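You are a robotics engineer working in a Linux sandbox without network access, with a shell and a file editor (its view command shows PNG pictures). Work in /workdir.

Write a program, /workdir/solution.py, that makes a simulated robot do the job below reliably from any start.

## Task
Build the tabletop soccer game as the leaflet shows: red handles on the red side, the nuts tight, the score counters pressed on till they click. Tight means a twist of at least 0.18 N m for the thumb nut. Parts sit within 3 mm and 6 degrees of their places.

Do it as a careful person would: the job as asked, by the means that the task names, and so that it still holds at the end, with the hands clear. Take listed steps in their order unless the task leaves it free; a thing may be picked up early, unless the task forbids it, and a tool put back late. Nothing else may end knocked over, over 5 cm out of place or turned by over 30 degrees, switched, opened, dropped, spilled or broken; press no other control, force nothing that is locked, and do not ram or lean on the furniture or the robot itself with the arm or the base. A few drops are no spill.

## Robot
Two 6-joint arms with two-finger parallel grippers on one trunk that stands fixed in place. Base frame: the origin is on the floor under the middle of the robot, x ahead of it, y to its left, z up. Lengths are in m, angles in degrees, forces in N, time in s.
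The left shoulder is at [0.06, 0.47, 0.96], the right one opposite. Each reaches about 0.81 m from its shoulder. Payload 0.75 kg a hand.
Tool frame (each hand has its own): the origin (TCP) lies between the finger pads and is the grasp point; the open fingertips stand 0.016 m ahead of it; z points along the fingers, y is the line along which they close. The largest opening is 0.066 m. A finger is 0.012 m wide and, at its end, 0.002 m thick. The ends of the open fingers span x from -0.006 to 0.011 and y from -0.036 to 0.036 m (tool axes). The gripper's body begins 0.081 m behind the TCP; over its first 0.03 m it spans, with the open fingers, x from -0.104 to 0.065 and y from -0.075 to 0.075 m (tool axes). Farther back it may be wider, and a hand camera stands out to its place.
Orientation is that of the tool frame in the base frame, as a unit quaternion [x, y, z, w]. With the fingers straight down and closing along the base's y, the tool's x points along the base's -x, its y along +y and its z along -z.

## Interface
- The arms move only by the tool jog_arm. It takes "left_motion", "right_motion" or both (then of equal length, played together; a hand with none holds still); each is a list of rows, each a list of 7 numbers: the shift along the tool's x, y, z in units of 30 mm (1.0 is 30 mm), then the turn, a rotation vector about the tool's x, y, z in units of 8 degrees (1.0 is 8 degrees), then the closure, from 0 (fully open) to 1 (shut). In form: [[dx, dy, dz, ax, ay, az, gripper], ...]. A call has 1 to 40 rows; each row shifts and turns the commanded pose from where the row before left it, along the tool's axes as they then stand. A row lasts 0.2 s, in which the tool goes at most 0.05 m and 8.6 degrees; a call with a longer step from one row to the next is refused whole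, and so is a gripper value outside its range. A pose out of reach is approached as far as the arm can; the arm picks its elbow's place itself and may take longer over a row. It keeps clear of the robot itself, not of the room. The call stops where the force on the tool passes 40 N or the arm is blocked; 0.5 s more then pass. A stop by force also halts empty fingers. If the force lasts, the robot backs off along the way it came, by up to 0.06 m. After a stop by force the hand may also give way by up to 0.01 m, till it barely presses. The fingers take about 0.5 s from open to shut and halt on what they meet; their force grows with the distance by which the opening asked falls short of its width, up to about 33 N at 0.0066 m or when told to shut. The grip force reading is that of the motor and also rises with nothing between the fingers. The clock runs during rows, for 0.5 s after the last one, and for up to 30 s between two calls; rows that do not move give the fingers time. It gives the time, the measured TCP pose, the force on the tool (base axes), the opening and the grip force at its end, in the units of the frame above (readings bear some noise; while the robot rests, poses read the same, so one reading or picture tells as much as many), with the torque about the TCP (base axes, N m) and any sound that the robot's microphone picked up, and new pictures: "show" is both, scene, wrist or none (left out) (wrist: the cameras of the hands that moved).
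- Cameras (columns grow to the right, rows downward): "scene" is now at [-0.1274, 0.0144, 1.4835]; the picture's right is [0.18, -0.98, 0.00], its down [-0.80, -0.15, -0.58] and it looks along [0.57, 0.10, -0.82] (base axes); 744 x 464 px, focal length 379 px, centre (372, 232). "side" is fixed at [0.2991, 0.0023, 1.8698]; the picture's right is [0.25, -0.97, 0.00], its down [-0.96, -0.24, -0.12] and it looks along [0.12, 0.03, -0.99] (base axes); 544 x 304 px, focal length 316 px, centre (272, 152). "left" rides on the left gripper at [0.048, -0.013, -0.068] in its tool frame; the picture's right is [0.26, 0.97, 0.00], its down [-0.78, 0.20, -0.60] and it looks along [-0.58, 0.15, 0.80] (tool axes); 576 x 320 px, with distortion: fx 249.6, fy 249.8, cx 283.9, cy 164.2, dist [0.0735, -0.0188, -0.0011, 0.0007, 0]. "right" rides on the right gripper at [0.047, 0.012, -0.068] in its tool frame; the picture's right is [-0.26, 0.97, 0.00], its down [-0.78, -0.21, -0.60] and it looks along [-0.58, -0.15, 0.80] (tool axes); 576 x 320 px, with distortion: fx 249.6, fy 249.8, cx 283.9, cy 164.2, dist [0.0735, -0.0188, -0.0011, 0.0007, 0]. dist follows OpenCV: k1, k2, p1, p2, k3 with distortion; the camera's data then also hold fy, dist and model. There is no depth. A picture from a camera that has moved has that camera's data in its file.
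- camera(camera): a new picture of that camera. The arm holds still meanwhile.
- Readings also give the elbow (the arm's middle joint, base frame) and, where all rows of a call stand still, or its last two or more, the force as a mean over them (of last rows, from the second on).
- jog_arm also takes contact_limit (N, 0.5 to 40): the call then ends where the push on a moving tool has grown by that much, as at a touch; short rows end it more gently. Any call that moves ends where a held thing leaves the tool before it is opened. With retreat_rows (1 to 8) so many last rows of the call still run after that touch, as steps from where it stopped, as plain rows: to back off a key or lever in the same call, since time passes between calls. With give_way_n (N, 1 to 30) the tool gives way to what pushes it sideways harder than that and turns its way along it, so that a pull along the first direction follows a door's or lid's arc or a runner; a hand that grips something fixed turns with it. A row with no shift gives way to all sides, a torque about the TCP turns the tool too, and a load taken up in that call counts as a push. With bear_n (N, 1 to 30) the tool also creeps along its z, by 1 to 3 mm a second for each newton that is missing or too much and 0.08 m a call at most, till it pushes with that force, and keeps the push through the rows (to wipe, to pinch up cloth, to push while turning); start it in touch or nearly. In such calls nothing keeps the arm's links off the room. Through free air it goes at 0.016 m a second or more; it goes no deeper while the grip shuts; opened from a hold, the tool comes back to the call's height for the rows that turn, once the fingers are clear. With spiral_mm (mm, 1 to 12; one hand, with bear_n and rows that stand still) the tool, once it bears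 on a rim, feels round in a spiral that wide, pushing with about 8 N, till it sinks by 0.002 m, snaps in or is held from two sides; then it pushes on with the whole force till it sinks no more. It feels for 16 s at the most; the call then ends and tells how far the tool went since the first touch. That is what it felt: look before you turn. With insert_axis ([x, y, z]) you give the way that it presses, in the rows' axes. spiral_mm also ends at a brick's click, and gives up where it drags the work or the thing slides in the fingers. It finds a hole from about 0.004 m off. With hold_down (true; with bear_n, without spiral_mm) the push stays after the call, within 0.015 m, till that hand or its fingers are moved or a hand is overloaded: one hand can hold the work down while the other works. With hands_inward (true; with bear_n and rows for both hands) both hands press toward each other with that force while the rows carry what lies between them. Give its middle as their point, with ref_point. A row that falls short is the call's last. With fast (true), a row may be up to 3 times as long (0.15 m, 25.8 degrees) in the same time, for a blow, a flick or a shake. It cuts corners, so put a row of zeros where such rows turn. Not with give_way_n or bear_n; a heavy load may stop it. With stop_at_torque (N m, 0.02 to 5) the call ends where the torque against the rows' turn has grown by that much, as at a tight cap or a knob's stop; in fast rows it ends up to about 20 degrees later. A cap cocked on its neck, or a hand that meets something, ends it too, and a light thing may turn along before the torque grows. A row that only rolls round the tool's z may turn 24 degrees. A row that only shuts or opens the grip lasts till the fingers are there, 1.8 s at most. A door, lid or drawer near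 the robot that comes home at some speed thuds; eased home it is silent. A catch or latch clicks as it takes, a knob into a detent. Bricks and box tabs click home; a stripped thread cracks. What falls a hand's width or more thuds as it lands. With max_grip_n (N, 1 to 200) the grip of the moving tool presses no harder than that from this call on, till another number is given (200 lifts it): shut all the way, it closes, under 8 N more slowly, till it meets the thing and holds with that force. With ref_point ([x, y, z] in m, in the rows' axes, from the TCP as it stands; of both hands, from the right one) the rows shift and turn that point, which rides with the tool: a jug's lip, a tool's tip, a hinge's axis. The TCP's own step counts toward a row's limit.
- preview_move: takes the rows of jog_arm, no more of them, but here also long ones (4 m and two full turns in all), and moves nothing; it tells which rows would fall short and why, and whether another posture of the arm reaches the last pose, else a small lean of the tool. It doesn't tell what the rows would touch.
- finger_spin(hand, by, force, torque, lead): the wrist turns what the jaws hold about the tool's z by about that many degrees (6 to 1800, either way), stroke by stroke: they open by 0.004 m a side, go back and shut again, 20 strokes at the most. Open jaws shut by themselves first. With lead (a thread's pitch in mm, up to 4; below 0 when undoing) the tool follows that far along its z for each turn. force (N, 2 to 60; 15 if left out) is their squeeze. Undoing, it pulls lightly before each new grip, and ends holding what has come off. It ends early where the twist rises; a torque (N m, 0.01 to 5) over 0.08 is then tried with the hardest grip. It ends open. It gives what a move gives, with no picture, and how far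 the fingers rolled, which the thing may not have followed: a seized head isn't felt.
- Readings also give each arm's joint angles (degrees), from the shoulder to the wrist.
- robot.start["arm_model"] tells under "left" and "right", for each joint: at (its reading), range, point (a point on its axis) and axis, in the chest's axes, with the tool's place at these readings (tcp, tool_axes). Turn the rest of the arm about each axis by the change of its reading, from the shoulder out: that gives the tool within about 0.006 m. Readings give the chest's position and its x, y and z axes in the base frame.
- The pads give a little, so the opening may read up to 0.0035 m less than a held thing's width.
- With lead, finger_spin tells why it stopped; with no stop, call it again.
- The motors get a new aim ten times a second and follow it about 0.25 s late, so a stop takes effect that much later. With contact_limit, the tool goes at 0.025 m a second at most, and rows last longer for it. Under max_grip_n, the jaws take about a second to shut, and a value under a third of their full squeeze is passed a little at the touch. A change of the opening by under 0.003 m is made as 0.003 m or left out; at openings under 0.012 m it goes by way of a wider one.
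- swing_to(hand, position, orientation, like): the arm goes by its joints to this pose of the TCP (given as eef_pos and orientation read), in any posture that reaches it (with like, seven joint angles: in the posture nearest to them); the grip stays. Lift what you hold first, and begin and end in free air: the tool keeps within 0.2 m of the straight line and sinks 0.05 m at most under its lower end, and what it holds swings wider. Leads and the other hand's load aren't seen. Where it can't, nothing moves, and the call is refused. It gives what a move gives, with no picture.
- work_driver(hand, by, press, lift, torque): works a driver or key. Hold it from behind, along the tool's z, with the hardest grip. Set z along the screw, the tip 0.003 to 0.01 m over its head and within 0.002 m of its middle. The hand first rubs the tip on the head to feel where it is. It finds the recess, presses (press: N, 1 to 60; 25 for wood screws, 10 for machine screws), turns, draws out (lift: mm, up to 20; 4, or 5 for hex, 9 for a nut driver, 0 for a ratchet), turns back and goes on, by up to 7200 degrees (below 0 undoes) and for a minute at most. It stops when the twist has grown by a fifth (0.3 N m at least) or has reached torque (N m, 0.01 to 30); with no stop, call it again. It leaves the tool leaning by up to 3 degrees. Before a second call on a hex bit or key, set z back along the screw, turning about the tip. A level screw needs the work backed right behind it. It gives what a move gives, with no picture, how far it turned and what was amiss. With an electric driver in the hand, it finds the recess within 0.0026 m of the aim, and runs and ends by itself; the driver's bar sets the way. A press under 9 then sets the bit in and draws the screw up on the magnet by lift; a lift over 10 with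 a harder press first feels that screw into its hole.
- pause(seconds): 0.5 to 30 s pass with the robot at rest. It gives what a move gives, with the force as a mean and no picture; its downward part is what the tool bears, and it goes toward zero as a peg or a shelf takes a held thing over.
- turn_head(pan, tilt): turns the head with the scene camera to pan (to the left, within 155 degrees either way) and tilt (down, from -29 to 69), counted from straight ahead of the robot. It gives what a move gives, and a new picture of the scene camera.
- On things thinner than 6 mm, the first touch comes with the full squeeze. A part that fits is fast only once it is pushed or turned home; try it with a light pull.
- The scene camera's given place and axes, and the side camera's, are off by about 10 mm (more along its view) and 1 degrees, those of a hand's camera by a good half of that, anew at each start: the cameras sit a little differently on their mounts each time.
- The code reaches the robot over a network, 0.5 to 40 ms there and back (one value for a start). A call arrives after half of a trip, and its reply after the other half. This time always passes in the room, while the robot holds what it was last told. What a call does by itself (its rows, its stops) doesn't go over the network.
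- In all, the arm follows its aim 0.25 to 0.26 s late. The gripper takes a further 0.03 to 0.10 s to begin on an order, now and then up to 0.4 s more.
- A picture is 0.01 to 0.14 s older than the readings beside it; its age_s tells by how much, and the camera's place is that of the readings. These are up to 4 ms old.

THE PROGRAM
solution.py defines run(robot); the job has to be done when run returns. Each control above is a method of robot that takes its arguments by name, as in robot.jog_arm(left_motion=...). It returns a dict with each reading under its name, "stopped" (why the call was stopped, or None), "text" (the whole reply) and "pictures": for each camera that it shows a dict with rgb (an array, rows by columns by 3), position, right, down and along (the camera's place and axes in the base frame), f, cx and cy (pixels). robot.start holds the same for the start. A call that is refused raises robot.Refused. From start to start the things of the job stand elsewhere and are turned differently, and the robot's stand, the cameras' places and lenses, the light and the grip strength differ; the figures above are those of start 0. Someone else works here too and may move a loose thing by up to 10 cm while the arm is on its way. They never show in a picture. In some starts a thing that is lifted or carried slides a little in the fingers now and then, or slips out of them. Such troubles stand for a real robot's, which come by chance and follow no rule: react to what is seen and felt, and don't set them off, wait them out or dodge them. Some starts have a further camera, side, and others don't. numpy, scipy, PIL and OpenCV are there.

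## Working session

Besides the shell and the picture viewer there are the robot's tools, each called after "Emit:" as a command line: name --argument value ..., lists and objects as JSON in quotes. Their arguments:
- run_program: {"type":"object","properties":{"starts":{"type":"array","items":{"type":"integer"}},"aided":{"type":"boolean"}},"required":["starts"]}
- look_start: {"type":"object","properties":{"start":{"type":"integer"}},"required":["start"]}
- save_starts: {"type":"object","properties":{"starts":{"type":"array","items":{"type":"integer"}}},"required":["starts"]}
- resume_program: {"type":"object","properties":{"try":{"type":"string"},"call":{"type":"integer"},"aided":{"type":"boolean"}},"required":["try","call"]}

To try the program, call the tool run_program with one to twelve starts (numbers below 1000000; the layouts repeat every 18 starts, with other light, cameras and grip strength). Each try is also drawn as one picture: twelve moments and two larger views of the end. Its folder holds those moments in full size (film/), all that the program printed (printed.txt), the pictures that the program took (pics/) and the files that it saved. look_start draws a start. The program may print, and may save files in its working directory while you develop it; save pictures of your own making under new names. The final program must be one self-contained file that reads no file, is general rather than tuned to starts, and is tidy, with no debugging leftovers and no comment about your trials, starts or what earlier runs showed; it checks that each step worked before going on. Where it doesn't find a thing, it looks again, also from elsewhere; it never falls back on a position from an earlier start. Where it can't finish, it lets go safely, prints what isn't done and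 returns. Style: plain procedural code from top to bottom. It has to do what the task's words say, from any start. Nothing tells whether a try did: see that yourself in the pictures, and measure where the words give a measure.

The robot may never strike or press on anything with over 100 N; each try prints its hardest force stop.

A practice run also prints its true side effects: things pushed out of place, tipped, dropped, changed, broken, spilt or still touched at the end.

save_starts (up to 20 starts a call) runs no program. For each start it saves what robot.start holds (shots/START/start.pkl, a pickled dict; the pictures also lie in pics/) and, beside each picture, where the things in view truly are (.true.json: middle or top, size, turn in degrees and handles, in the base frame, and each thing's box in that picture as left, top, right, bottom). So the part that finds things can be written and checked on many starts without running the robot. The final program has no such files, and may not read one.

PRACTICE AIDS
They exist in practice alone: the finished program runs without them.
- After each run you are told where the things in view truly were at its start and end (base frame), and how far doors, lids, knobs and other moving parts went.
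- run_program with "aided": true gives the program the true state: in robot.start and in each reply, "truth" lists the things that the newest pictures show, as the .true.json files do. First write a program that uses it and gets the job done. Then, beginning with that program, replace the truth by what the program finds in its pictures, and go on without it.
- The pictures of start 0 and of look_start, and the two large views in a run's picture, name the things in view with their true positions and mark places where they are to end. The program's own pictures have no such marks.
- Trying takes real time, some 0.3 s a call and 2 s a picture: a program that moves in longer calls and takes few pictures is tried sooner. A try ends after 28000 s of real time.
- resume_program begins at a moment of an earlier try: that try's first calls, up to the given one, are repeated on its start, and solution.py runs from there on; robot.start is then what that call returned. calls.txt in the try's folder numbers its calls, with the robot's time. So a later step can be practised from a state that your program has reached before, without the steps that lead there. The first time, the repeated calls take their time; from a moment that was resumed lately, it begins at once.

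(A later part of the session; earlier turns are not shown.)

```bash
cd /workdir && cat probe2.py m_0.py m_x.py dev.py seg.sh lg.sh vv.py mk.sh; ls runs; nproc; free -m
```

```text
# ======== development harness
import pickle,os,time,glob,traceback
np.set_printoptions(precision=2,suppress=True,linewidth=200)
CAP=[3800]
class Spy:
    def __init__(s,robot):
        import sys; sys.stdout=open('log.txt','a',buffering=1); s.r=robot; s.start=robot.start; s.Refused=robot.Refused; s.n=0; s.truth={}
    def __getattr__(s,name):
        def f(**k):
            r=getattr(s.r,name)(**k); s.n+=1
            e=extra(r)
            if r.get('clock',0)>CAP[0]: raise TimeoutError('dev cap')
            for t in r.get('truth',[]):
                c=np.array(t.get('centre',t.get('top',[0,0,0]))); L=s.truth.setdefault(t['name'],[])
                held=any(a['holds'] and length(c-np.array(r[h+'_eef_pos']))<0.16 and t['name'].split()[-1][:3] in a['holds']['name'] for h,a in ARMS.items())
                if L and not held and min(length(c-p) for p in L)>0.004: print('   TRUE',s.n,t['name'],c,t.get('yaw'),t.get('tilt'),'moved %.0f'%(1000*min(length(c-p) for p in L)))
                if not held and (not L or min(length(c-p) for p in L)>0.004): L.append(c)
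            if name not in('jog_arm','camera','swing_to','turn_head') or r.get('stopped') or any(w in ' '.join(e).lower() for w in ('sound','heard','click','thud','spiral','left the','short')) or 'bear_n' in k:
                print('   [%d %s]'%(s.n,name),[l[:110] for l in e if not l.startswith('stops so far')])
            return r
        return f
def extra(r): return [l for l in r['text'].split('\n') if l and not l.startswith(('left','right','chest','head','clock','It is shown'))]
def strip(): return {n:{k:t[k] for k in t if k in('T','fitted','seat','checked','fast','misses','started')} for n,t in THINGS.items()}
def checkpoint(tag):
    n=STATE['robot'].n
    pickle.dump(({h:dict(a,holds=a['holds'] and a['holds']['name']) for h,a in ARMS.items()},{k:v for k,v in STATE.items() if k not in('robot','reply')},strip(),n),open('ck_%s.pkl'%tag,'wb')); open('ck.txt','a').write('%s %s\n'%(tag,mark(STATE['reply'])))
    print('== checkpoint',tag,'call',n,'clock',STATE['reply'].get('clock'),'cpu %.0f'%time.process_time())
def restore(robot,path):
    a,s,t,n=pickle.load(open(path,'rb')); list_things(); STATE.clear(); STATE.update(heard='',letdowns=[]); STATE.update(s,robot=robot,reply=robot.start); robot.n=n
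    for k in t: THINGS[k].update(t[k])
    for h in a: ARMS[h]=dict(a[h],holds=a[h]['holds'] and THINGS[a[h]['holds']])
KEEP=[0]
def keep(view,tag,items=()):
    KEEP[0]+=1; print(' v%d'%KEEP[0],end='' if tag.startswith('hand') else '\n')
    pickle.dump((dict(view,layers={},hidden=np.packbits(view['hidden']),rgb=cv2.imencode('.jpg',view['rgb'].astype(np.uint8),[1,97])[1]),[(t['name'],T) for t,T in items],strip()),open('view_%03d_%s.pkl'%(KEEP[0],tag.replace(' ','_')),'wb'))
def show(T): return '(%.1f %.1f %.1f yaw %.1f tilt %.1f)'%(*T[:3,3]*1000,yaw_of(T),np.degrees(np.arccos(np.clip(T[2,2],-1,1))))
def tiltof(T): return round(np.degrees(np.arccos(min(1,-T[2,2]))))
def load(f):
    v,items,st=pickle.load(open(f,'rb'))
    if v['rgb'].ndim<3: v['rgb']=cv2.imdecode(v['rgb'],1); v['hidden']=np.unpackbits(v['hidden'])[:v['rgb'][...,0].size].reshape(v['rgb'].shape[:2])>0
    v['rgb']=v['rgb'].astype(np.float32); return v,items,st
def mark(r): return ('%.3f %.3f '%(r['left_eef_pos'][0],r['right_eef_pos'][1]))+'%.3f'%r['left_eef_pos'][2]

_seats=seats_of
def seats_of(t): return [s for s in _seats(t) if s[1,3]>0] if t['kind'] in('rail','nut') else _seats(t)
_wv=wrist_view
def wrist_view(hand):
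    v=_wv(hand); p=v['tool'][:3,3]
    L=[(t['name'][:9],t['centre'],t['yaw'],t['tilt']) for t in STATE['reply'].get('truth',[]) if t['name']=='soccer game box' or (t['name']=='thumb nut' and length(np.array(t['centre'])-p)<0.05)]
    if len(L)>1: print('      TRUE',L,'j6 %.1f'%read_joints(hand)[5])
    return v
_t=tighten
def tighten(hand,tools):
    ok=_t(hand,tools)
    if ok and not STATE.get('over'):
        STATE['over']=True
        checkpoint('tight'); wrist_view(hand)
        k=length(joints_for(hand, tools) - read_joints(hand)).argmin()
        for T in tools[k+1:k+16]:
            swing(hand,np.array([T])); a=twist(hand); swing(hand,np.array([T]*4)); print('   over %.2f %.2f'%(a,twist(hand)),opening(hand)); wrist_view(hand)
    return ok
def run(robot):
    robot = Spy(robot)
    restore(robot,'/workdir/runs/035_start9/ck_box.pkl')
    for n in ('rail 2','nut 1','nut 4'):
        persist(n,advance,THINGS[n],times=5); checkpoint(n.replace(' ','_'))
    persist("hands", clear_hands, times=4)
import glob,pickle,sys,time,os
from util import up,grid
for _f in sorted(glob.glob('/workdir/src/*.py')): exec(compile(open(_f).read(),_f,'exec'))
exec(open('/workdir/probe2.py').read())
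if 'TABLE' not in globals(): TABLE=.74
def loadrun(run):
    L=pickle.load(open(glob.glob(f'/workdir/runs/{run:03d}_*/log.pkl')[0],'rb'))
    return L,lambda i:view_of(L[i][4]['pictures'][L[i][1]])
def draw(v,items,k=3,flip=True,crop=None,gamma=1,blockers=()):
    im=cv2.resize((255*(v['rgb'][:,:,::-1]/255)**gamma).astype(np.uint8),None,fx=k,fy=k,interpolation=cv2.INTER_CUBIC)
    eye=inverse(v['T']); allp=[]
    for m,T in items:
        p,n,_,_=outline(v,m,eye@T,[(a,eye@b) for a,b in blockers],4000)
        if not len(p): continue
        uv=project(v,apply(eye@T,p)); allp.append(uv)
        for p in (uv+.5)*k-.5: cv2.circle(im,tuple(int(x*16) for x in p),10,(255,0,255),-1,cv2.LINE_AA,4)
    if crop=='auto':
        uv=np.vstack(allp); a=np.maximum(uv.min(0)-15,0).astype(int); b=(uv.max(0)+15).astype(int)
        im=im[int(a[1]*k):int(b[1]*k),int(a[0]*k):int(b[0]*k)]; crop=None
    if flip: im=im[::-1,::-1].copy()
    if crop: im=im[int(crop[1]*k):int(crop[3]*k),int(crop[0]*k):int(crop[2]*k)].copy()
    return im.copy()
def fitto(im,w,h):
    s=min(w/im.shape[1],h/im.shape[0]); return cv2.resize(im,None,fx=s,fy=s,interpolation=cv2.INTER_AREA if s<1 else cv2.INTER_CUBIC)
def readpose(r,h): return pose(r[h+'_eef_pos'],Rotation.from_quat(r[h+'_orientation']).as_matrix())
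def jointsof(r,h): return np.array(r[h+'_joint angles'])[[0,1,3,4,5,6]]*([1]*6 if h=='right' else [-1,1,1,-1,1,-1])
def wedge(w,s,back=-55):
    k=(16-back)/36
    return np.array([[-5,0,16],[5,0,16],[-5,1.53,16],[5,1.53,16]]+[[x,y,back] for x in (-5-12.4*k,5+7.5*k) for y in (3.45*k,1.53+15.77*k)])*[1,s,1]+[0,s*w*500,0]
def hidefingers(v,G,w,grow=5):
    m=np.zeros(v['hidden'].shape,np.uint8)
    for s in (1,-1):
        cv2.fillConvexPoly(m,cv2.convexHull(project(v,apply(inverse(G),wedge(w,s)*MM)).round().astype(np.int32)),1)
    v['hidden']=v['hidden']|(cv2.dilate(m,np.ones((grow,grow)))>0)
def world(i):
    s,t=pickle.load(open('/workdir/cache/w%d.pkl'%i,'rb')); list_things(); STATE.clear(); STATE.update(s)
    for n in t: THINGS[n]['T']=t[n]
    a=pickle.load(open('/workdir/runs/012_start0/ck_cal.pkl','rb'))[0]
    for h in HANDS: ARMS[h]=a[h]
def topview(k=1):
    H=heights_of(others()); im=cv2.applyColorMap((ramp(H,TABLE,TABLE+.09)**.6*255).astype(np.uint8),cv2.COLORMAP_VIRIDIS)
    im[cells_of(np.array([STATE['front'],0]))[0]]=255
    return im
def topfinish(im): return im[40:330,130:770][::-1,::-1].copy()
def toppoly(im,pts,c): i,j=cells_of(pts); cv2.polylines(im,[np.c_[j,i].astype(np.int32)],True,c,1)
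# seg.sh RUN START "from pattern" "to pattern" [width]
grep -v "^ v[0-9]*$" runs/$1_start$2/log.txt | sed 's/^  in hand \([0-9.]*\) \[[^]]*\] v[0-9]*/ h\1/; s/soccer game //; s/stopped in //; s/; the commanded pose.*//; s/ jog_arm//' | tr -s ' ' | sed -n "/$3/,/$4/p" | grep -v "eef_pos" | cut -c1-${5:-130}
# lg.sh RUN from to : compact log
grep -v "^ v[0-9]*$" runs/$1*/log.txt | sed 's/^  in hand \([0-9.]*\) \[[^]]*\] v[0-9]*/ h\1/' | tr -s ' ' | cut -c1-${4:-170} | sed -n "${2:-1},${3:-400}p"
from dev import *
list_things()
fs=[f for a in sys.argv[2:] for f in sorted(glob.glob('runs/%s*/view_%s*.pkl'%(sys.argv[1],a if not a.isdigit() else '%03d'%int(a))))]
ims=[]
for f in fs:
    v,items,st=load(f)
    its=[(THINGS[n]['model'],T) for n,T in items]
    im=draw(v,its,2,gamma=.75,blockers=its+[(THINGS[n]['model'],t['T']) for n,t in st.items() if t['fitted'] and t['T'] is not None and n not in dict(items)]); im=fitto(im,int(os.environ.get('W',640)),1000)
    cv2.putText(im,os.path.basename(f)[5:-4],(5,18),0,.6,(0,255,0),2); ims.append(im)
grid(ims,'v/v.png',min(len(ims),int(os.environ.get('C',2))))
cat src/*.py probe2.py ${1:-main.py} > solution.py
002_start1
003_start1
004_start10
005_start14
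006_start14
007_start14
008_start14
009_start14
010_start0
010_start1
010_start2
010_start3
010_start4
010_start5
010_start6
010_start7
010_start8
011_start10
011_start11
011_start12
011_start13
011_start14
011_start15
011_start16
011_start17
011_start9
012_start0
012_start14
013_start0
014_start0
015_start0
016_start14
017_start14
018_start14
019_start14
020_start14
021_start14
022_start14
023_start14
024_start14
025_start14
026_start14
027_start14
028_start14
029_start14
030_start14
031_start14
032_start14
033_start14
034_start14
035_start0
035_start2
035_start6
035_start9
036_start9
037_start0
037_start1
037_start14
037_start2
037_start5
037_start9
2
               total        used        free      shared  buff/cache   available
Mem:            3984         317        3744          13          93        3667
Swap:              0           0           0
```

View /workdir/start0/pics/000_scene.png

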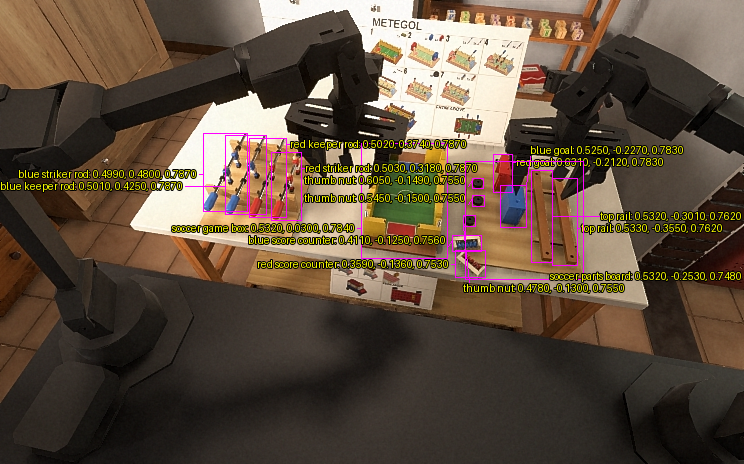

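```bash
cd /workdir && sh seg.sh 037 5 "checkpoint rail_2" "checkpoint nut_1" 150 | head -230
```

```text
== checkpoint rail_2 call 532 clock 1103.1 cpu 200
look nut 3 1.53 (450.5 -122.2 749.6 yaw 172.6 tilt 1.6)
seating nut 3: across 151.2 above -70.0
plan nut 3 right 0.0 2 0 (256.4 25.7 820.0 yaw 120.1 tilt 0.0) True
 hover 1.55 [ 0.2 -0.4 -0.8 -0.5 -0.7 -0. ]
 down [ 0.9 0.3 0.5 0.2 -0. -0.1] [-0.3, 0.0, -0.2]
 shut 0.0258 [-0.1, 0.2, 0.0]
 h1.32 box 1.51 [-1.1 -1.2 -1.5 0.3 -0.8 -0.1]
 h1.44 box 1.53 [ 0.2 -0.1 0. 0. -0.1 0.1]
 feel 1.2/6 2.3/10 drift [0.7 0. ]
 h1.37 box 1.52 [-0.3 -0.1 0.2 0.1 0. -0. ]
 try [0. 0.] landed [-2.3 0. 9.2] under rim -0.2 [0.2 0.3 0.1]
 feel 4.2/15 drift [0.7 0.6]
 h1.4 box 1.52 [ 0. -0.4 0.1 0. 0. 0.1]
 try [0. 0.] landed [-0.9 -0.9 12.6] under rim -3.6 [ 1.3 -0.3 0.2]
 feel 4.0/16 drift [0.3 0.1]
 h1.44 box 1.51 [-0.2 -0.2 0.1 -0. -0. -0.1]
 try [0. 0.] landed [-0.9 0.5 12.5] under rim -3.5 [ 0.7 -0.6 0. ]
 feel 3.3/12 drift [0.5 0.8]
 h1.41 box 1.53 [-0. 0.1 0.1 0. 0. 0. ]
 try [0.25 0. ] landed [ 0.1 0.5 12.4] under rim -3.4 [ 0.3 -0.8 0.4]
 feel 3.3/8 drift [0.7 1.1]
 h1.4 box 1.51 [-0. 0.3 0.1 0. 0. 0.1]
 try [ 0.25 -0.25] landed [-0.6 -1.2 12.1] under rim -3.1 [0.5 0.3 0. ]
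 feel 3.8/17 drift [0.3 0.6]
 h1.3 box 1.57 [ 0.2 0.1 0. -0. 0. 0. ]
 try [ 0.5 -0.25] landed [ 1. 0.2 12.2] under rim -3.2 [ 0.2 -0.8 0.1]
 feel 3.8/15 drift [0.6 0.8]
 h1.48 box 1.56 [-0.3 0.2 0. -0. 0. -0. ]
 try [ 0.25 -0.25] landed [ 0.2 -0.5 12. ] under rim -3.0 [ 0.5 -0.2 0.2]
 feel 4.0/16 drift [0.3 0.2]
 h1.44 box 1.56 [ 0.1 -0.1 0. 0.1 0. 0.1]
 try [0. 0.75] landed [ 0.2 0.3 12.1] under rim -3.1 [-0. -0.3 -0.1]
 feel 4.1/18 drift [ 0.2 -0.1]
 h1.26 box 1.57 [-0. -0. 0. -0. 0. -0.]
 try [ 1. -1.] landed [ 0.9 -0.2 12. ] under rim -3.0 [ 0.6 -0.4 -0.1]
 feel 4.5/14 drift [ 0.3 -0.5]
 h1.36 box 1.56 [ 0.1 0.2 0.1 -0.1 0. -0. ]
 try [0. 1.5] landed [ 0.4 2. 12.2] under rim -3.2 [ 0.6 -0.5 -0. ]
 feel 4.1/15 drift [ 0.2 -0. ]
 h1.4 box 1.57 [ 0. 0. -0. 0.1 0. -0. ]
 try [ 0.75 -1.25] landed [ 1.2 -2.3 12.1] under rim -3.1 [ 0.6 -0.6 0.1]
 feel 4.1/10 drift [ 0.2 -0.1]
 h1.27 box 1.53 [-0.1 0.2 0.1 0.1 0. -0. ]
 try [-0.75 1. ] landed [-0.9 1.2 12.2] under rim -3.2 [ 0.2 -0.3 0. ]
 feel 4.1/15 drift [0.2 0.1]
 h1.36 box 1.55 [-0.2 0.1 0.2 -0.1 0. 0.2]
 try [ 0.5 -1.25] landed [ 1. -2.2 11.8] under rim -2.8 [ 0.3 -0.2 -0.3]
 feel 4.1/9 drift [0.3 0. ]
 h1.31 box 1.58 [-0. 0.2 0. 0.1 0. -0.1]
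 try [1.25 1. ] landed [ 0.9 1.5 11.9] under rim -2.9 [-0.1 0.1 -0.2]
 feel 4.2/15 drift [0.5 0.4]
 h1.43 box 1.52 [ 0.2 0.4 -0.3 0.1 -0. -0. ]
 try [-0.75 -0.25] landed [-1.3 0.3 11.8] under rim -2.8 [ 0. -0.5 0.1]
 feel 4.1/16 drift [0.2 0. ]
 h1.4 box 1.58 [-0.2 -1. 0.1 -0.1 0. 0. ]
 try [ 0.75 -1. ] landed [-0. -1.7 12.2] under rim -3.2 [ 1. -0.8 0.1]
 feel 3.9/14 drift [ 0. -0.4]
 h1.34 box 1.57 [ 0.1 0. -0. -0.1 0. -0. ]
 try [ 1.75 -0.5 ] landed [ 1.8 -0.3 12. ] under rim -3.0 [ 1.2 -1.1 -0. ]
 feel 4.0/14 drift [ 0.1 -0.1]
 h1.32 box 1.57 [-0.1 0. 0. -0. 0. -0. ]
 try [-0.25 -0.25] landed [-0.9 0.1 12.1] under rim -3.1 [ 0.1 -0.3 0.1]
 feel 4.1/12 drift [0.2 0.1]
 h1.42 box 1.59 [ 0.1 0.1 0. 0.1 -0. -0.1]
 try [ 1. -1.] landed [ 0.3 -1. 12.5] under rim -3.5 [ 0.2 -0.4 0.1]
 feel 3.8/15 drift [0.2 0.1]
 h1.31 box 1.57 [ 0. -0.1 0. -0. 0. 0. ]
 try [1.75 1. ] landed [ 1.7 1.3 12.2] under rim -3.2 [ 0.5 -0.3 -0.3]
nut 3: it doesn't go in
 h1.55 feel -2.1/1 -1.9/1 -0.8/1 0.3/5 1.6/8 drift [-0.6 1. ]
 set down 4.3
 TRUE 699 thumb nut [ 0.28 -0.04 0.75] 64.0 0 moved 189
look nut 3 1.18 (282.5 -39.6 740.1 yaw 45.2 tilt 0.0)
 seen box 1.21 (339.0 152.0 737.8 yaw -90.5 tilt 0.9) [ 3. 3. -2.]
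 seen nut 3 1.43 (280.5 -40.4 743.5 yaw -142.6 tilt 7.7) [-1. -0. 3.]
look nut 3 1.43 (280.5 -40.4 743.5 yaw -142.6 tilt 7.7)
seating nut 3: across 72.4 above -73.3
plan nut 3 right 0.1 3 5 (256.9 27.7 820.0 yaw 119.5 tilt 0.0) True
 hover 1.27 [ 0.5 1.7 -1.9 0.3 -5.8 0.5]
 down [-0.2 -0.3 0.1 -0. 0. -0.1] [-0.2, -0.1, 0.5]
 shut 0.026 [0.5, 1.9, -0.6]
 h1.2 box 1.54 [-2.3 -1.8 0.8 0.4 -0.3 0.4]
 h1.25 box 1.63 [-0.4 0.3 0.2 0. 0.1 0.1]
 feel 1.4/1 0.6/2 1.7/6 3.2/8 drift [0.2 1.5]
 h1.24 box 1.49 [-0.1 0.2 0. 0.1 0. -0. ]
 try [0. 0.] landed [-2.9 -1.6 9.4] under rim -0.4 [-0.2 0.8 -0.1]
 feel 2.2/3 3.6/10 drift [ 0.1 -0.1]
 h1.41 box 1.55 [ 0.2 -0.1 0.1 -0. 0. 0.1]
 try [0. 0.] landed [0.6 0.2 9.7] under rim -0.7 [0.1 0.1 0.3]
 feel 1.8/14 drift [-0.2 0.1]
 h1.36 box 1.46 [-0.1 -0.2 0. 0. -0. -0. ]
 try [-0.25 0. ] landed [-0.4 -0.4 7.1] under rim 1.9 [ 1.9 -1.4 -0.2]
 TRUE 745 thumb nut [0.25 0.02 0.83] -42.0 0 moved 109
 stroke 80 0.0258 [-4.7, -10.7, 1.4] -0.04 [-0.1 -0.3 -0.8 -0.2 -0. 0.5]
look nut 3 1.59 (255.2 23.6 825.1 yaw -136.1 tilt 1.5)
 seen box 1.47 (336.4 149.2 739.7 yaw -89.7 tilt 0.5) [ 0. -1. -2.]
look box 1.47 (336.4 149.2 739.7 yaw -89.7 tilt 0.5)
seating nut 3: across 1.0 above 6.6
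 nut left 0 1.59 (255.2 24.1 824.7 yaw -136.1 tilt 1.4)
 stroke 79 0.0256 [1.5, -4.1, 9.8] -0.01 [ 0.9 -0.3 -1.7 -0.1 -0.1 -0.1]
 nut left 0 1.6 (255.4 24.2 823.4 yaw -136.1 tilt 0.6)
 stroke 79 0.0258 [0.5, 0.6, 8.9] -0.01 [-0.1 0.3 -1. 0.1 0.1 -0. ]
 nut left 0 1.5 (255.4 24.4 822.3 yaw -136.1 tilt 0.8)
 twist [0.02 0.05 0.02] 0.0252 [-0.2, -0.3, -0.2]
 stroke 79 0.0252 [-0.6, 0.5, 2.9] -0.03 [ 0.3 -0. -0.1 -0.3 -0.2 0.5]
 nut left 0 1.49 (255.7 24.5 821.8 yaw -136.1 tilt 0.7)
 twist [-0.01 0.01 -0.03] 0.0254 [0.5, -0.5, -0.6]
 TRUE 794 thumb nut [0.25 0.02 0.83] 151.0 0 moved 4
 stroke 79 0.0252 [-2.8, 4.8, 7.8] 0.03 [-1.6 0.7 -1.7 0.1 0.2 0.2]
 nut left 0 1.54 (254.7 24.5 821.2 yaw -136.1 tilt 0.7)
 twist [-0.01 -0.01 -0.02] 0.0258 [0.8, -1.2, -0.3]
 stroke 79 0.0256 [-4.4, 7.7, 2.4] -0.0 [-0.1 0.1 -0.4 0.2 0. 0.2]
 nut left 0 1.52 (254.7 24.3 820.4 yaw -136.1 tilt 0.8)
 twist [ 0.03 -0.02 0.01] 0.0258 [-1.9, 3.3, -0.6]
 stroke 79 0.0258 [-0.1, -1.9, 6.4] -0.05 [ 0.4 0. -0.5 0.1 0.1 0.2]
 nut left 0 1.55 (254.7 24.5 819.3 yaw -136.1 tilt 1.1)
 twist [-0. 0.02 0.02] 0.0252 [-0.7, 4.3, 0.0]
 TRUE 827 box [0.34 0.14 0.78] -88.0 0 moved 5
 TRUE 827 red keeper rod [0.32 0.24 0.79] -89.0 11 moved 5
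 TRUE 827 blue striker rod [0.36 0.18 0.79] 91.0 7 moved 4
 TRUE 827 red striker rod [0.32 0.11 0.79] -88.0 11 moved 8
 TRUE 827 blue keeper rod [0.36 0.05 0.79] 92.0 11 moved 9
 TRUE 827 red goal [0.34 0.29 0.79] -89.0 0 moved 4
 TRUE 827 top rail [0.42 0.14 0.81] 92.0 0 moved 4
 TRUE 827 blue goal [ 0.34 -0. 0.79] 92.0 0 moved 11
 TRUE 827 top rail [0.26 0.14 0.81] -88.0 0 moved 9
 TRUE 827 thumb nut [0.26 0.01 0.83] -146.0 0 moved 13
 [827] ['row 16 (left hand): the held thing left the tool
nut 3: the arm was stopped: row 16 (left hand): the held thing left the tool
 seen nut 3 1.52 (264.7 18.8 820.5 yaw -136.1 tilt 5.2) [11. -6. 1.]
look nut 3 1.52 (264.7 18.8 820.5 yaw -136.1 tilt 5.2)
 seen box 1.29 (343.5 146.4 739.5 yaw -87.6 tilt 1.2) [ 7. -4. -0.]
seating nut 3: across 2.6 above 4.0
 nut left 0 1.4 (265.2 18.6 819.3 yaw -136.1 tilt 3.6)
 twist [0.14 0.19 0.11 0.09 0.2 0.2 0.29 0.34] 0.0252 [-2.3, 3.6, -0.5]
 nut left 0 1.54 (264.2 19.4 818.9 yaw -136.2 tilt 3.1)
 twist [0.15 0.14 0.15 0.08 0.14 0.13 0.17 0.21] 0.0252 [2.1, -5.8, 3.2]
 nut left 0 1.56 (264.0 19.5 819.0 yaw -136.2 tilt 2.8)
 twist [0.18 0.22 0.17 0.04 0.08] 0.0252 [0.6, -2.1, 0.3]
 nut left 0 1.54 (263.2 19.9 819.0 yaw -136.2 tilt 2.3)
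 twist [0.2 0.25 0.23 0.19 0.14 0.13 0.12 0.13] 0.0252 [-0.5, 3.1, 0.6]
look nut 3 1.55 (263.2 20.0 819.4 yaw -136.2 tilt 1.2)
 seen box 1.22 (342.3 147.7 739.1 yaw -88.5 tilt 0.5) [-2. 1. -1.]
seating nut 3: across 0.7 above 1.5
== checkpoint nut_3 call 898 clock 1761.8 cpu 278
look nut 2 1.63 (524.5 -67.6 748.8 yaw 142.5 tilt 2.8)
 seen nut 1 1.6 (592.0 -65.8 745.6 yaw 82.3 tilt 2.4) [-2. -4. 5.]
seating nut 2: across 134.9 above -70.7
plan nut 2 right 1.5 14 15 (426.6 24.9 820.0 yaw 46.5 tilt 0.0) True
 hover 1.62 [ 1.1 -0. 0.2 1.7 1.2 -0.1]
 down [ 0.2 0.2 -1.3 -0.2 0.4 -0.2] [-0.8, -1.3, -0.6]
 shut 0.0254 [-2.9, -2.0, 0.9]
 h1.62 box 1.43 [-1.4 0.6 0.6 -0.2 -0.1 0. ]
 h1.57 box 1.48 [ 0.1 -0.4 -0.2 -0.1 0.1 -0. ]
 feel 0.8/3 -0.3/1 0.1/6 1.3/7 drift [ 0.4 -0.5]
 h1.54 box 1.49 [-0. -0.5 -0. -0.1 0. 0. ]
 try [0. 0.] landed [-0.3 0. 6. ] under rim 3.0 [-0.8 0.1 -0.1]
 TRUE 926 thumb nut [0.42 0.02 0.83] 18.0 0 moved 157
 stroke 28 0.0252 [-6.7, -13.8, 1.1] 0.0 [ 0.8 -0. -0.5 0.3 -0. 0.2]
look nut 2 1.34 (425.2 25.0 827.1 yaw 106.4 tilt 1.1)
look nut 2 1.5 (424.9 23.9 825.9 yaw 106.4 tilt 2.8)
 seen box 1.56 (342.0 146.7 739.5 yaw -88.5 tilt 0.4) [ 1. -1. -1.]
look box 1.56 (342.0 146.7 739.5 yaw -88.5 tilt 0.4)
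seating nut 2: across 0.9 above 6.6
 nut left 0 1.59 (424.7 24.1 825.8 yaw 106.4 tilt 1.8)
 TRUE 948 blue goal [ 0.34 -0. 0.79] 91.0 0 moved 4
 TRUE 948 thumb nut [0.26 0.02 0.83] -152.0 0 moved 5
 stroke 79 0.0256 [-10.0, 10.3, 0.1] 0.01 [-1.7 1.1 -2.3 0.5 0.3 0.4]
 TRUE 949 blue keeper rod [0.36 0.05 0.79] 91.0 11 moved 4
 nut left 0 1.49 (424.9 25.4 825.3 yaw 106.4 tilt 1.8)
 stroke 79 0.0258 [7.8, -9.7, 5.3] 0.04 [ 0.7 -0.1 -2.9 0.1 -0.2 0.5]
 nut left 0 1.49 (424.7 25.7 824.8 yaw 106.4 tilt 1.8)
 stroke 79 0.0252 [-3.1, 4.1, 2.6] -0.01 [ 0.5 -0.2 -0.2 -0.1 -0.1 0.4]
 nut left 0 1.49 (424.3 25.5 823.8 yaw 106.4 tilt 1.7)
 stroke 79 0.0252 [-1.4, 1.6, 8.1] 0.03 [-0.1 0.3 -0.1 -0.1 0.2 0.4]
 nut left 0 1.49 (424.6 25.8 822.8 yaw 106.4 tilt 1.7)
 TRUE 982 red striker rod [0.32 0.12 0.79] -89.0 11 moved 4
 TRUE 982 top rail [0.26 0.14 0.81] -89.0 0 moved 5
 twist [0.01 0.02 0. ] 0.0256 [0.0, -1.1, -3.6]
 TRUE 984 thumb nut [0.42 0.02 0.83] -77.0 0 moved 4
 stroke 79 0.0256 [-8.5, 9.7, 2.7] -0.02 [-0.7 -0.1 -1.1 0.2 -0. 0.6]
 nut left 0 1.5 (424.0 25.6 821.8 yaw 106.4 tilt 1.6)
 twist [-0. -0.05 -0.01] 0.0258 [0.8, -2.2, -0.7]
 stroke 79 0.0258 [3.9, -7.1, 7.4] -0.03 [ 0.5 -0.2 -2.1 0.2 0.1 0.3]
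 nut left 0 1.46 (424.2 25.7 821.0 yaw 106.4 tilt 1.5)
 twist [ 0.02 -0.01 0.02] 0.0256 [4.8, -7.1, 1.5]
 TRUE 1010 box [0.33 0.15 0.78] -91.0 0 moved 8
 TRUE 1010 red keeper rod [0.31 0.25 0.79] -90.0 11 moved 7
 TRUE 1010 blue striker rod [0.35 0.18 0.79] 90.0 8 moved 10
 TRUE 1010 red striker rod [0.31 0.12 0.79] -91.0 9 moved 7
 TRUE 1010 blue keeper rod [0.35 0.05 0.79] 89.0 11 moved 8
 TRUE 1010 red goal [0.33 0.3 0.79] -91.0 0 moved 8
 TRUE 1010 top rail [0.41 0.15 0.81] 89.0 0 moved 9
 TRUE 1010 blue goal [0.33 0.01 0.79] 89.0 0 moved 8
 TRUE 1010 top rail [0.25 0.15 0.81] -90.0 0 moved 8
 TRUE 1010 thumb nut [0.25 0.03 0.83] -153.0 0 moved 9
 TRUE 1010 thumb nut [0.41 0.03 0.83] 101.0 0 moved 14
 [1010] ['row 40 (left hand): the held thing left the tool
nut 2: the arm was stopped: row 40 (left hand): the held thing left the tool
 seen nut 2 1.56 (411.5 30.6 819.7 yaw 106.4 tilt 2.2) [-13. 5. -1.]
look nut 2 1.56 (411.5 30.6 819.7 yaw 106.4 tilt 2.2)
 seen box 1.18 (331.5 155.4 739.6 yaw -90.1 tilt 0.3) [-11. 8. -0.]
look box 1.18 (331.5 155.4 739.6 yaw -90.1 tilt 0.3)
seating nut 2: across 0.9 above 0.6
 nut left 0 1.5 (411.9 30.9 819.7 yaw 106.3 tilt 1.8)
 twist [0.24 0.31 0.26 0.25 0.23 0.2 0.21 0.15] 0.0256 [4.1, -5.9, 0.9]
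 nut left 0 1.46 (411.7 30.9 820.2 yaw 106.3 tilt 1.7)
 twist [0.25 0.26 0.32 0.22 0.24 0.24 0.19 0.21] 0.0256 [-3.5, 5.3, -0.7]
look nut 2 1.41 (411.3 29.2 821.8 yaw 106.4 tilt 3.6)
 seen box 1.64 (331.4 155.7 739.7 yaw -90.1 tilt 0.2) [-0. 0. -0.]
seating nut 2: across 1.3 above 1.6
== checkpoint nut_2 call 1058 clock 2117.2 cpu 301
look nut 4 1.31 (597.3 -117.7 747.6 yaw 52.4 tilt 1.8)
look nut 4 1.49 (596.5 -116.2 746.8 yaw 67.4 tilt 2.8)
seating nut 4: across 438.2 above -73.2
plan nut 4 right 3.6 24 25 (412.2 74.6 820.0 yaw 59.9 tilt 0.0) False
 hover 1.52 [-1.3 -0.7 3.2 -1.4 -0.1 0. ]
 down [-3.4 -1.1 -4. -0.3 0.8 0.1] [-4.6, -1.2, 0.8]
 shut 0.0252 [-2.5, -1.2, 0.4]
 h1.67 feel 1.2/0 0.0/2 1.3/2 1.3/2 2.1/3 3.4/5 drift [ 1.1 -0.1]
 set down 4.8
 TRUE 1087 thumb nut [0.41 0.07 0.83] -164.0 0 moved 44
look nut 4 1.64 (413.9 74.8 820.5 yaw 59.9 tilt 3.2)
 seen box 1.41 (331.0 156.0 740.1 yaw -89.9 tilt 0.6) [-0. -0. 0.]
look box 1.41 (331.0 156.0 740.1 yaw -89.9 tilt 0.6)
seating nut 4: across 205.8 above -2.3
plan nut 4 left 0.0 1 0 (249.8 280.8 820.0 yaw -164.9 tilt 0.0) True
 hover 1.48 [-0.6 -0.5 0.7 3.2 -0.9 -0. ]
 down [-1. 0.3 -0.9 0.1 0.3 -0.1] [-2.4, 2.7, -2.5]
```

```bash
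cd /workdir && for s in 0 9 14 1 5; do echo "== $s"; grep "stroke" runs/037_start$s/log.txt | sed 's/.*\] \(-\?[0-9.]*\) \[.*/\1/' | tr '\n' ' '; echo; grep "counter" runs/037_start$s/log.txt | grep -E "^look|seen" | awk '{print $4}' | tr '\n' ' '; echo; grep "drag to" runs/037_start$s/log.txt; cat runs/037_start$s/ck.txt | wc -l; grep checkpoint runs/037_start$s/log.txt | awk '{printf "%s:%d ", $3, $7}'; echo; done; cat t_plan.py; cat truth.py
```

```text
== 0
-0.02 0.01 -0.02 0.02 0.04 -0.0 -0.06 -0.04 -0.14 -0.04 -0.05 -0.05 -0.05 -0.16 -0.08 -0.09 -0.09 -0.06 0.02 -0.02 -0.03 0.01 0.03 -0.03 -0.03 -0.04 -0.01 
1.35 1.35 1.35 
drag to (478.0 80.0 740.0 yaw 74.0 tilt 0.0) 24 reach 0.616
drag to (478.0 80.0 740.0 yaw 74.0 tilt 0.0) 31 reach 0.616
14
cal:137 stock:393 box:572 red_goal:663 blue_goal:842 blue_keeper_rod:921 red_keeper_rod:1096 blue_striker_rod:1180 red_striker_rod:1265 rail_2:1365 rail_1:1457 nut_1:2843 nut_2:3212 nut_4:3634 
== 9
-0.02 0.0 -0.03 -0.0 0.01 -0.01 0.25 -0.01 -0.14 -0.1 -0.06 -0.02 -0.08 -0.15 -0.11 -0.11 -0.11 -0.13 -0.11 -0.06 -0.09 0.06 0.01 -0.05 -0.02 -0.04 -0.04 0.01 -0.01 0.01 0.03 0.02 -0.01 0.0 -0.03 -0.01 
1.33 1.24 1.24 1.22 1.27 1.29 0.02 1.25 1.25 1.1 1.15 1.34 
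drag to (411.0 140.0 740.0 yaw -90.0 tilt 0.0) 31 reach 0.627
16
cal:137 stock:261 box:363 blue_goal:469 red_goal:628 red_keeper_rod:698 blue_keeper_rod:871 blue_striker_rod:1088 red_striker_rod:1165 rail_2:1252 rail_1:1505 nut_1:1915 nut_4:2555 nut_3:2990 nut_2:3441 blue_counter:3734 
== 14
0.02 0.02 -0.03 -0.02 0.04 -0.03 0.02 -0.05 -0.0 -0.01 0.02 0.0 -0.0 0.03 -0.01 -0.0 -0.0 0.02 0.04 -0.01 0.02 0.02 -0.03 0.04 -0.01 0.03 0.03 0.08 -0.06 -0.02 -0.04 -0.04 
1.34 1.33 1.33 1.31 1.31 1.19 1.27 1.2 1.22 1.17 1.15 1.23 1.17 1.19 1.22 
drag to (333.0 90.0 740.0 yaw -90.0 tilt 0.0) 31 reach 0.561
17
cal:137 stock:245 box:354 blue_goal:439 red_goal:585 blue_keeper_rod:669 red_keeper_rod:760 blue_striker_rod:842 red_striker_rod:909 rail_1:1059 rail_2:1146 nut_1:1620 nut_4:1979 nut_3:2402 nut_2:3112 blue_counter:3317 red_counter:3583 
== 1
0.06 0.0 -0.02 0.01 -0.02 -0.01 0.07 -0.07 -0.12 -0.11 -0.13 -0.04 -0.01 -0.11 -0.01 0.0 0.08 0.07 0.11 0.03 0.04 0.05 -0.01 0.06 0.04 0.02 -0.03 -0.03 0.02 
1.24 1.34 1.34 
drag to (475.0 10.0 740.0 yaw -90.0 tilt 0.0) 31 reach 0.610
14
cal:141 stock:284 box:382 blue_goal:458 red_goal:599 red_keeper_rod:664 blue_keeper_rod:755 red_striker_rod:832 blue_striker_rod:1143 rail_2:1341 rail_1:1607 nut_3:2046 nut_1:3007 nut_4:3431 
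== 5
-0.04 -0.01 -0.01 -0.03 0.03 -0.0 -0.05 0.0 0.01 0.04 -0.01 0.03 -0.02 -0.03 -0.04 -0.03 -0.05 0.05 -0.03 -0.01 0.07 0.0 0.01 -0.04 -0.02 -0.01 -0.02 -0.01 
1.16 1.33 1.33 1.32 0.55 1.12 1.12 1.16 1.16 1.27 1.19 1.1 1.14 1.1 1.25 1.2 
drag to (337.0 150.0 740.0 yaw -90.0 tilt 0.0) 31 reach 0.571
17
cal:133 stock:254 box:360 blue_goal:453 red_goal:604 red_keeper_rod:675 blue_keeper_rod:757 blue_striker_rod:841 red_striker_rod:909 rail_1:995 rail_2:1103 nut_3:1761 nut_2:2117 nut_4:2494 nut_1:3024 blue_counter:3340 red_counter:3540 
from dev import *
from truth import truth
ORDER=['red goal','blue goal','red keeper rod','blue keeper rod','red striker rod','blue striker rod','rail 1','rail 2','nut 1','nut 2','nut 3','nut 4','red counter','blue counter']
BAD={0:['nut 4'],1:['red goal'],2:['red goal'],3:['nut 4'],4:['red counter'],10:['nut 4','blue goal'],12:['blue keeper rod'],17:['nut 4','red goal']}
def tilt(T): return round(np.degrees(np.arccos(min(1,-T[2,2]))))
for i in map(int,sys.argv[1:]):
    world(i)
    for n in BAD.get(i,[]): THINGS[n]['T']=None
    for n in ('board','rack'): t=THINGS[n]; t['T']=shift(*t['T'][:2,3],TABLE)@turn('z',yaw_of(t['T']))
    THINGS['box']['T']=plan_drag()[0][-1]; used=[]; out=[]; t0=time.time()
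    for n in ORDER:
        t=THINGS[n]
        if t['T'] is None: continue
        s=''
        for hop in range(4):
            seats=[x for x in seats_of(t) if not any(np.allclose(x,u) for u in used)]
            p=plan_hop(t,seats)
            if not np.isfinite(p['cost']): s+=' FAIL'; t['T']=None; break
            s+=' %s%d/%d'%(p['hand'][0].upper(),tilt(p['before']@p['grasp']),tilt(p['after']@p['grasp']))+('(%.1f)'%p['cost'] if hop==0 else '')
            t['T']=p['after']
            if p['seat'] is not None: used.append(p['seat']); t['fitted']=True; break
            s+='@%d'%round((t['T'][2,3]-TABLE)*1000)
            if t['kind']=='rail' and abs(t['T'][2,2])<.9: t['T']=shift(*t['T'][:2,3],t['T'][2,3]-.009)@turn('z',yaw_of(t['T']))
        out.append(''.join(w[0] for w in n.split())+s)
    print(i,'%.0fs'%(time.time()-t0),' | '.join(out),flush=True)
import json,glob
def truth(i):
    out={}
    for f in sorted(glob.glob(f'shots/{i}/pics/*.true.json')):
        for t in json.load(open(f))['things']:
            out[(t['name'],tuple(t['centre']))]=t
    return sorted(out.values(),key=lambda t:t['name'])
if __name__=='__main__':
    import collections
    by=collections.defaultdict(list)
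    for i in range(18):
        for t in truth(i):
            by[t['name']].append((i,t))
    for n,l in by.items():
        print(n,l[0][1]['size'], set(k for i,t in l for k in t)-{'name','centre','size','yaw','tilt','foot_top_z','box'})
        print('  '+' | '.join(f"{i}: {t['centre'][0]*1000:.0f},{t['centre'][1]*1000:.0f},{t['centre'][2]*1000:.0f} y{t['yaw']:.0f} t{t['tilt']}" for i,t in l))
```

```bash
cd /workdir && grep -n "counter 1.12" -B3 -A25 runs/037_start*/log.txt | grep -v " v[0-9]*$" | cut -c1-170 | head -60; cat mkcache.py; ls cache
```

```text
runs/037_start5/log.txt-832-look blue counter 0.55 (302.0 -150.3 755.5 yaw -120.2 tilt 90.5)
runs/037_start5/log.txt-833-    seen box 1.28 (347.6 112.1 741.7 yaw -111.5 tilt 1.8) [-1.  2.  2.]
runs/037_start5/log.txt:835:    seen blue counter 1.12 (334.2 -168.7 744.4 yaw 86.7 tilt 3.0) [ 32. -32.   3.]
runs/037_start5/log.txt:836:look blue counter 1.12 (334.2 -168.7 744.4 yaw 86.7 tilt 3.0)
runs/037_start5/log.txt-838-seating blue counter: across 158.1 above -76.0
runs/037_start5/log.txt-839-plan blue counter right 2.5 3 0 (295.0 -22.4 814.0 yaw -111.8 tilt 0.0) True
runs/037_start5/log.txt-840-  hover 0.94 [  0.6  -2.5  -1.7 -13.6   3.3  -0.6]
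runs/037_start5/log.txt-842-  down [ 1.3  1.6 16.1  0.1 -0.5  0.1] [-9.2, -12.0, 23.5]
runs/037_start5/log.txt-843-blue counter: the fingers don't get down beside it
runs/037_start5/log.txt-844-    seen blue counter 1.16 (338.2 -186.4 757.6 yaw -127.1 tilt 93.1) [ 3. -5.  1.]
runs/037_start5/log.txt-845-look blue counter 1.16 (338.2 -186.4 757.6 yaw -127.1 tilt 93.1)
runs/037_start5/log.txt-847-    seen box 1.44 (349.7 110.1 743.5 yaw -111.8 tilt 1.1) [ 1. -0.  3.]
runs/037_start5/log.txt-848-look box 1.44 (349.7 110.1 743.5 yaw -111.8 tilt 1.1)
runs/037_start5/log.txt-850-seating blue counter: across 169.4 above -83.3
runs/037_start5/log.txt-851-plan blue counter right 12.0 37 40 (306.0 -184.8 755.8 yaw 99.3 tilt 90.0) False
runs/037_start5/log.txt-852-  hover 1.35 [-0.4  1.2 -1.1  3.4 -1.9  1.3]
runs/037_start5/log.txt-854-  down [ 2.2  0.3  1.9  0.2 -0.4 -0.4] [2.4, 0.6, 0.0]
runs/037_start5/log.txt-855-  shut 0.0592 [0.7, 1.0, 0.3]
runs/037_start5/log.txt-856-  in hand 1.17 [-0.4 -0.1 -0.5  0.9  0.7  0.1] v263    feel 0.5/3 0.3/3 1.2/2 1.0/3 2.4/6 drift [1.7 0.8]
runs/037_start5/log.txt-857-  set down 5.3
runs/037_start5/log.txt-858-   TRUE 1514 blue score counter [ 0.31 -0.2   0.76] 111.0 90 moved 30
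runs/037_start5/log.txt-859-look blue counter 1.27 (307.6 -183.7 755.7 yaw -114.4 tilt 90.6)
runs/037_start5/log.txt-861-    seen box 1.43 (349.6 110.7 743.3 yaw -112.0 tilt 1.1) [-0.  1.  3.]
from dev import *
from truth import truth
NAME={'box':'soccer game box','board':'soccer parts board','rack':'rod rack'}
def tname(t): return NAME.get(t['name']) or {'rail':'top rail','nut':'thumb nut'}.get(t['kind']) or t['name'].replace('counter','score counter')
for i in map(int,sys.argv[1:]):
    L=pickle.load(open(glob.glob(f'runs/01[01]_start{i}/log.pkl')[0],'rb')); r=L[0][4]; v=view_of(r['pictures']['scene']); v['white']=white_of([v])
    TR=truth(i)+r['truth']; STATE.clear()
    list_things(); find_table(v)
    b=[x for x in TR if x['name']=='soccer game box'][0]; THINGS['box']['T']=shift(*b['centre'][:2],TABLE)@turn('z',b['yaw'])
    correct_head_camera(v); find_table(v); survey(v); out=[]
    for t in THINGS.values():
        c=[np.array(x['centre']) for x in TR if x['name']==tname(t)]
        if t['T'] is None: out.append(t['name']+' NONE'); continue
        d=min(length((middle_of(t)-x)[:2]) for x in c)*1000 if c else -1
        out.append('%s %.0f%s'%(''.join(w[:3] if k==0 else w[0] for k,w in enumerate(t['name'].split())),d,'!!' if d>15 else ''))
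    print(i,'%.3f'%STATE['front'],' '.join(out),flush=True)
    pickle.dump((dict(STATE),{n:t['T'] for n,t in THINGS.items()}),open('cache/w%d.pkl'%i,'wb'))
w0.pkl
w1.pkl
w10.pkl
w11.pkl
w12.pkl
w13.pkl
w14.pkl
w15.pkl
w16.pkl
w17.pkl
w2.pkl
w3.pkl
w4.pkl
w5.pkl
w6.pkl
w7.pkl
w8.pkl
w9.pkl
```

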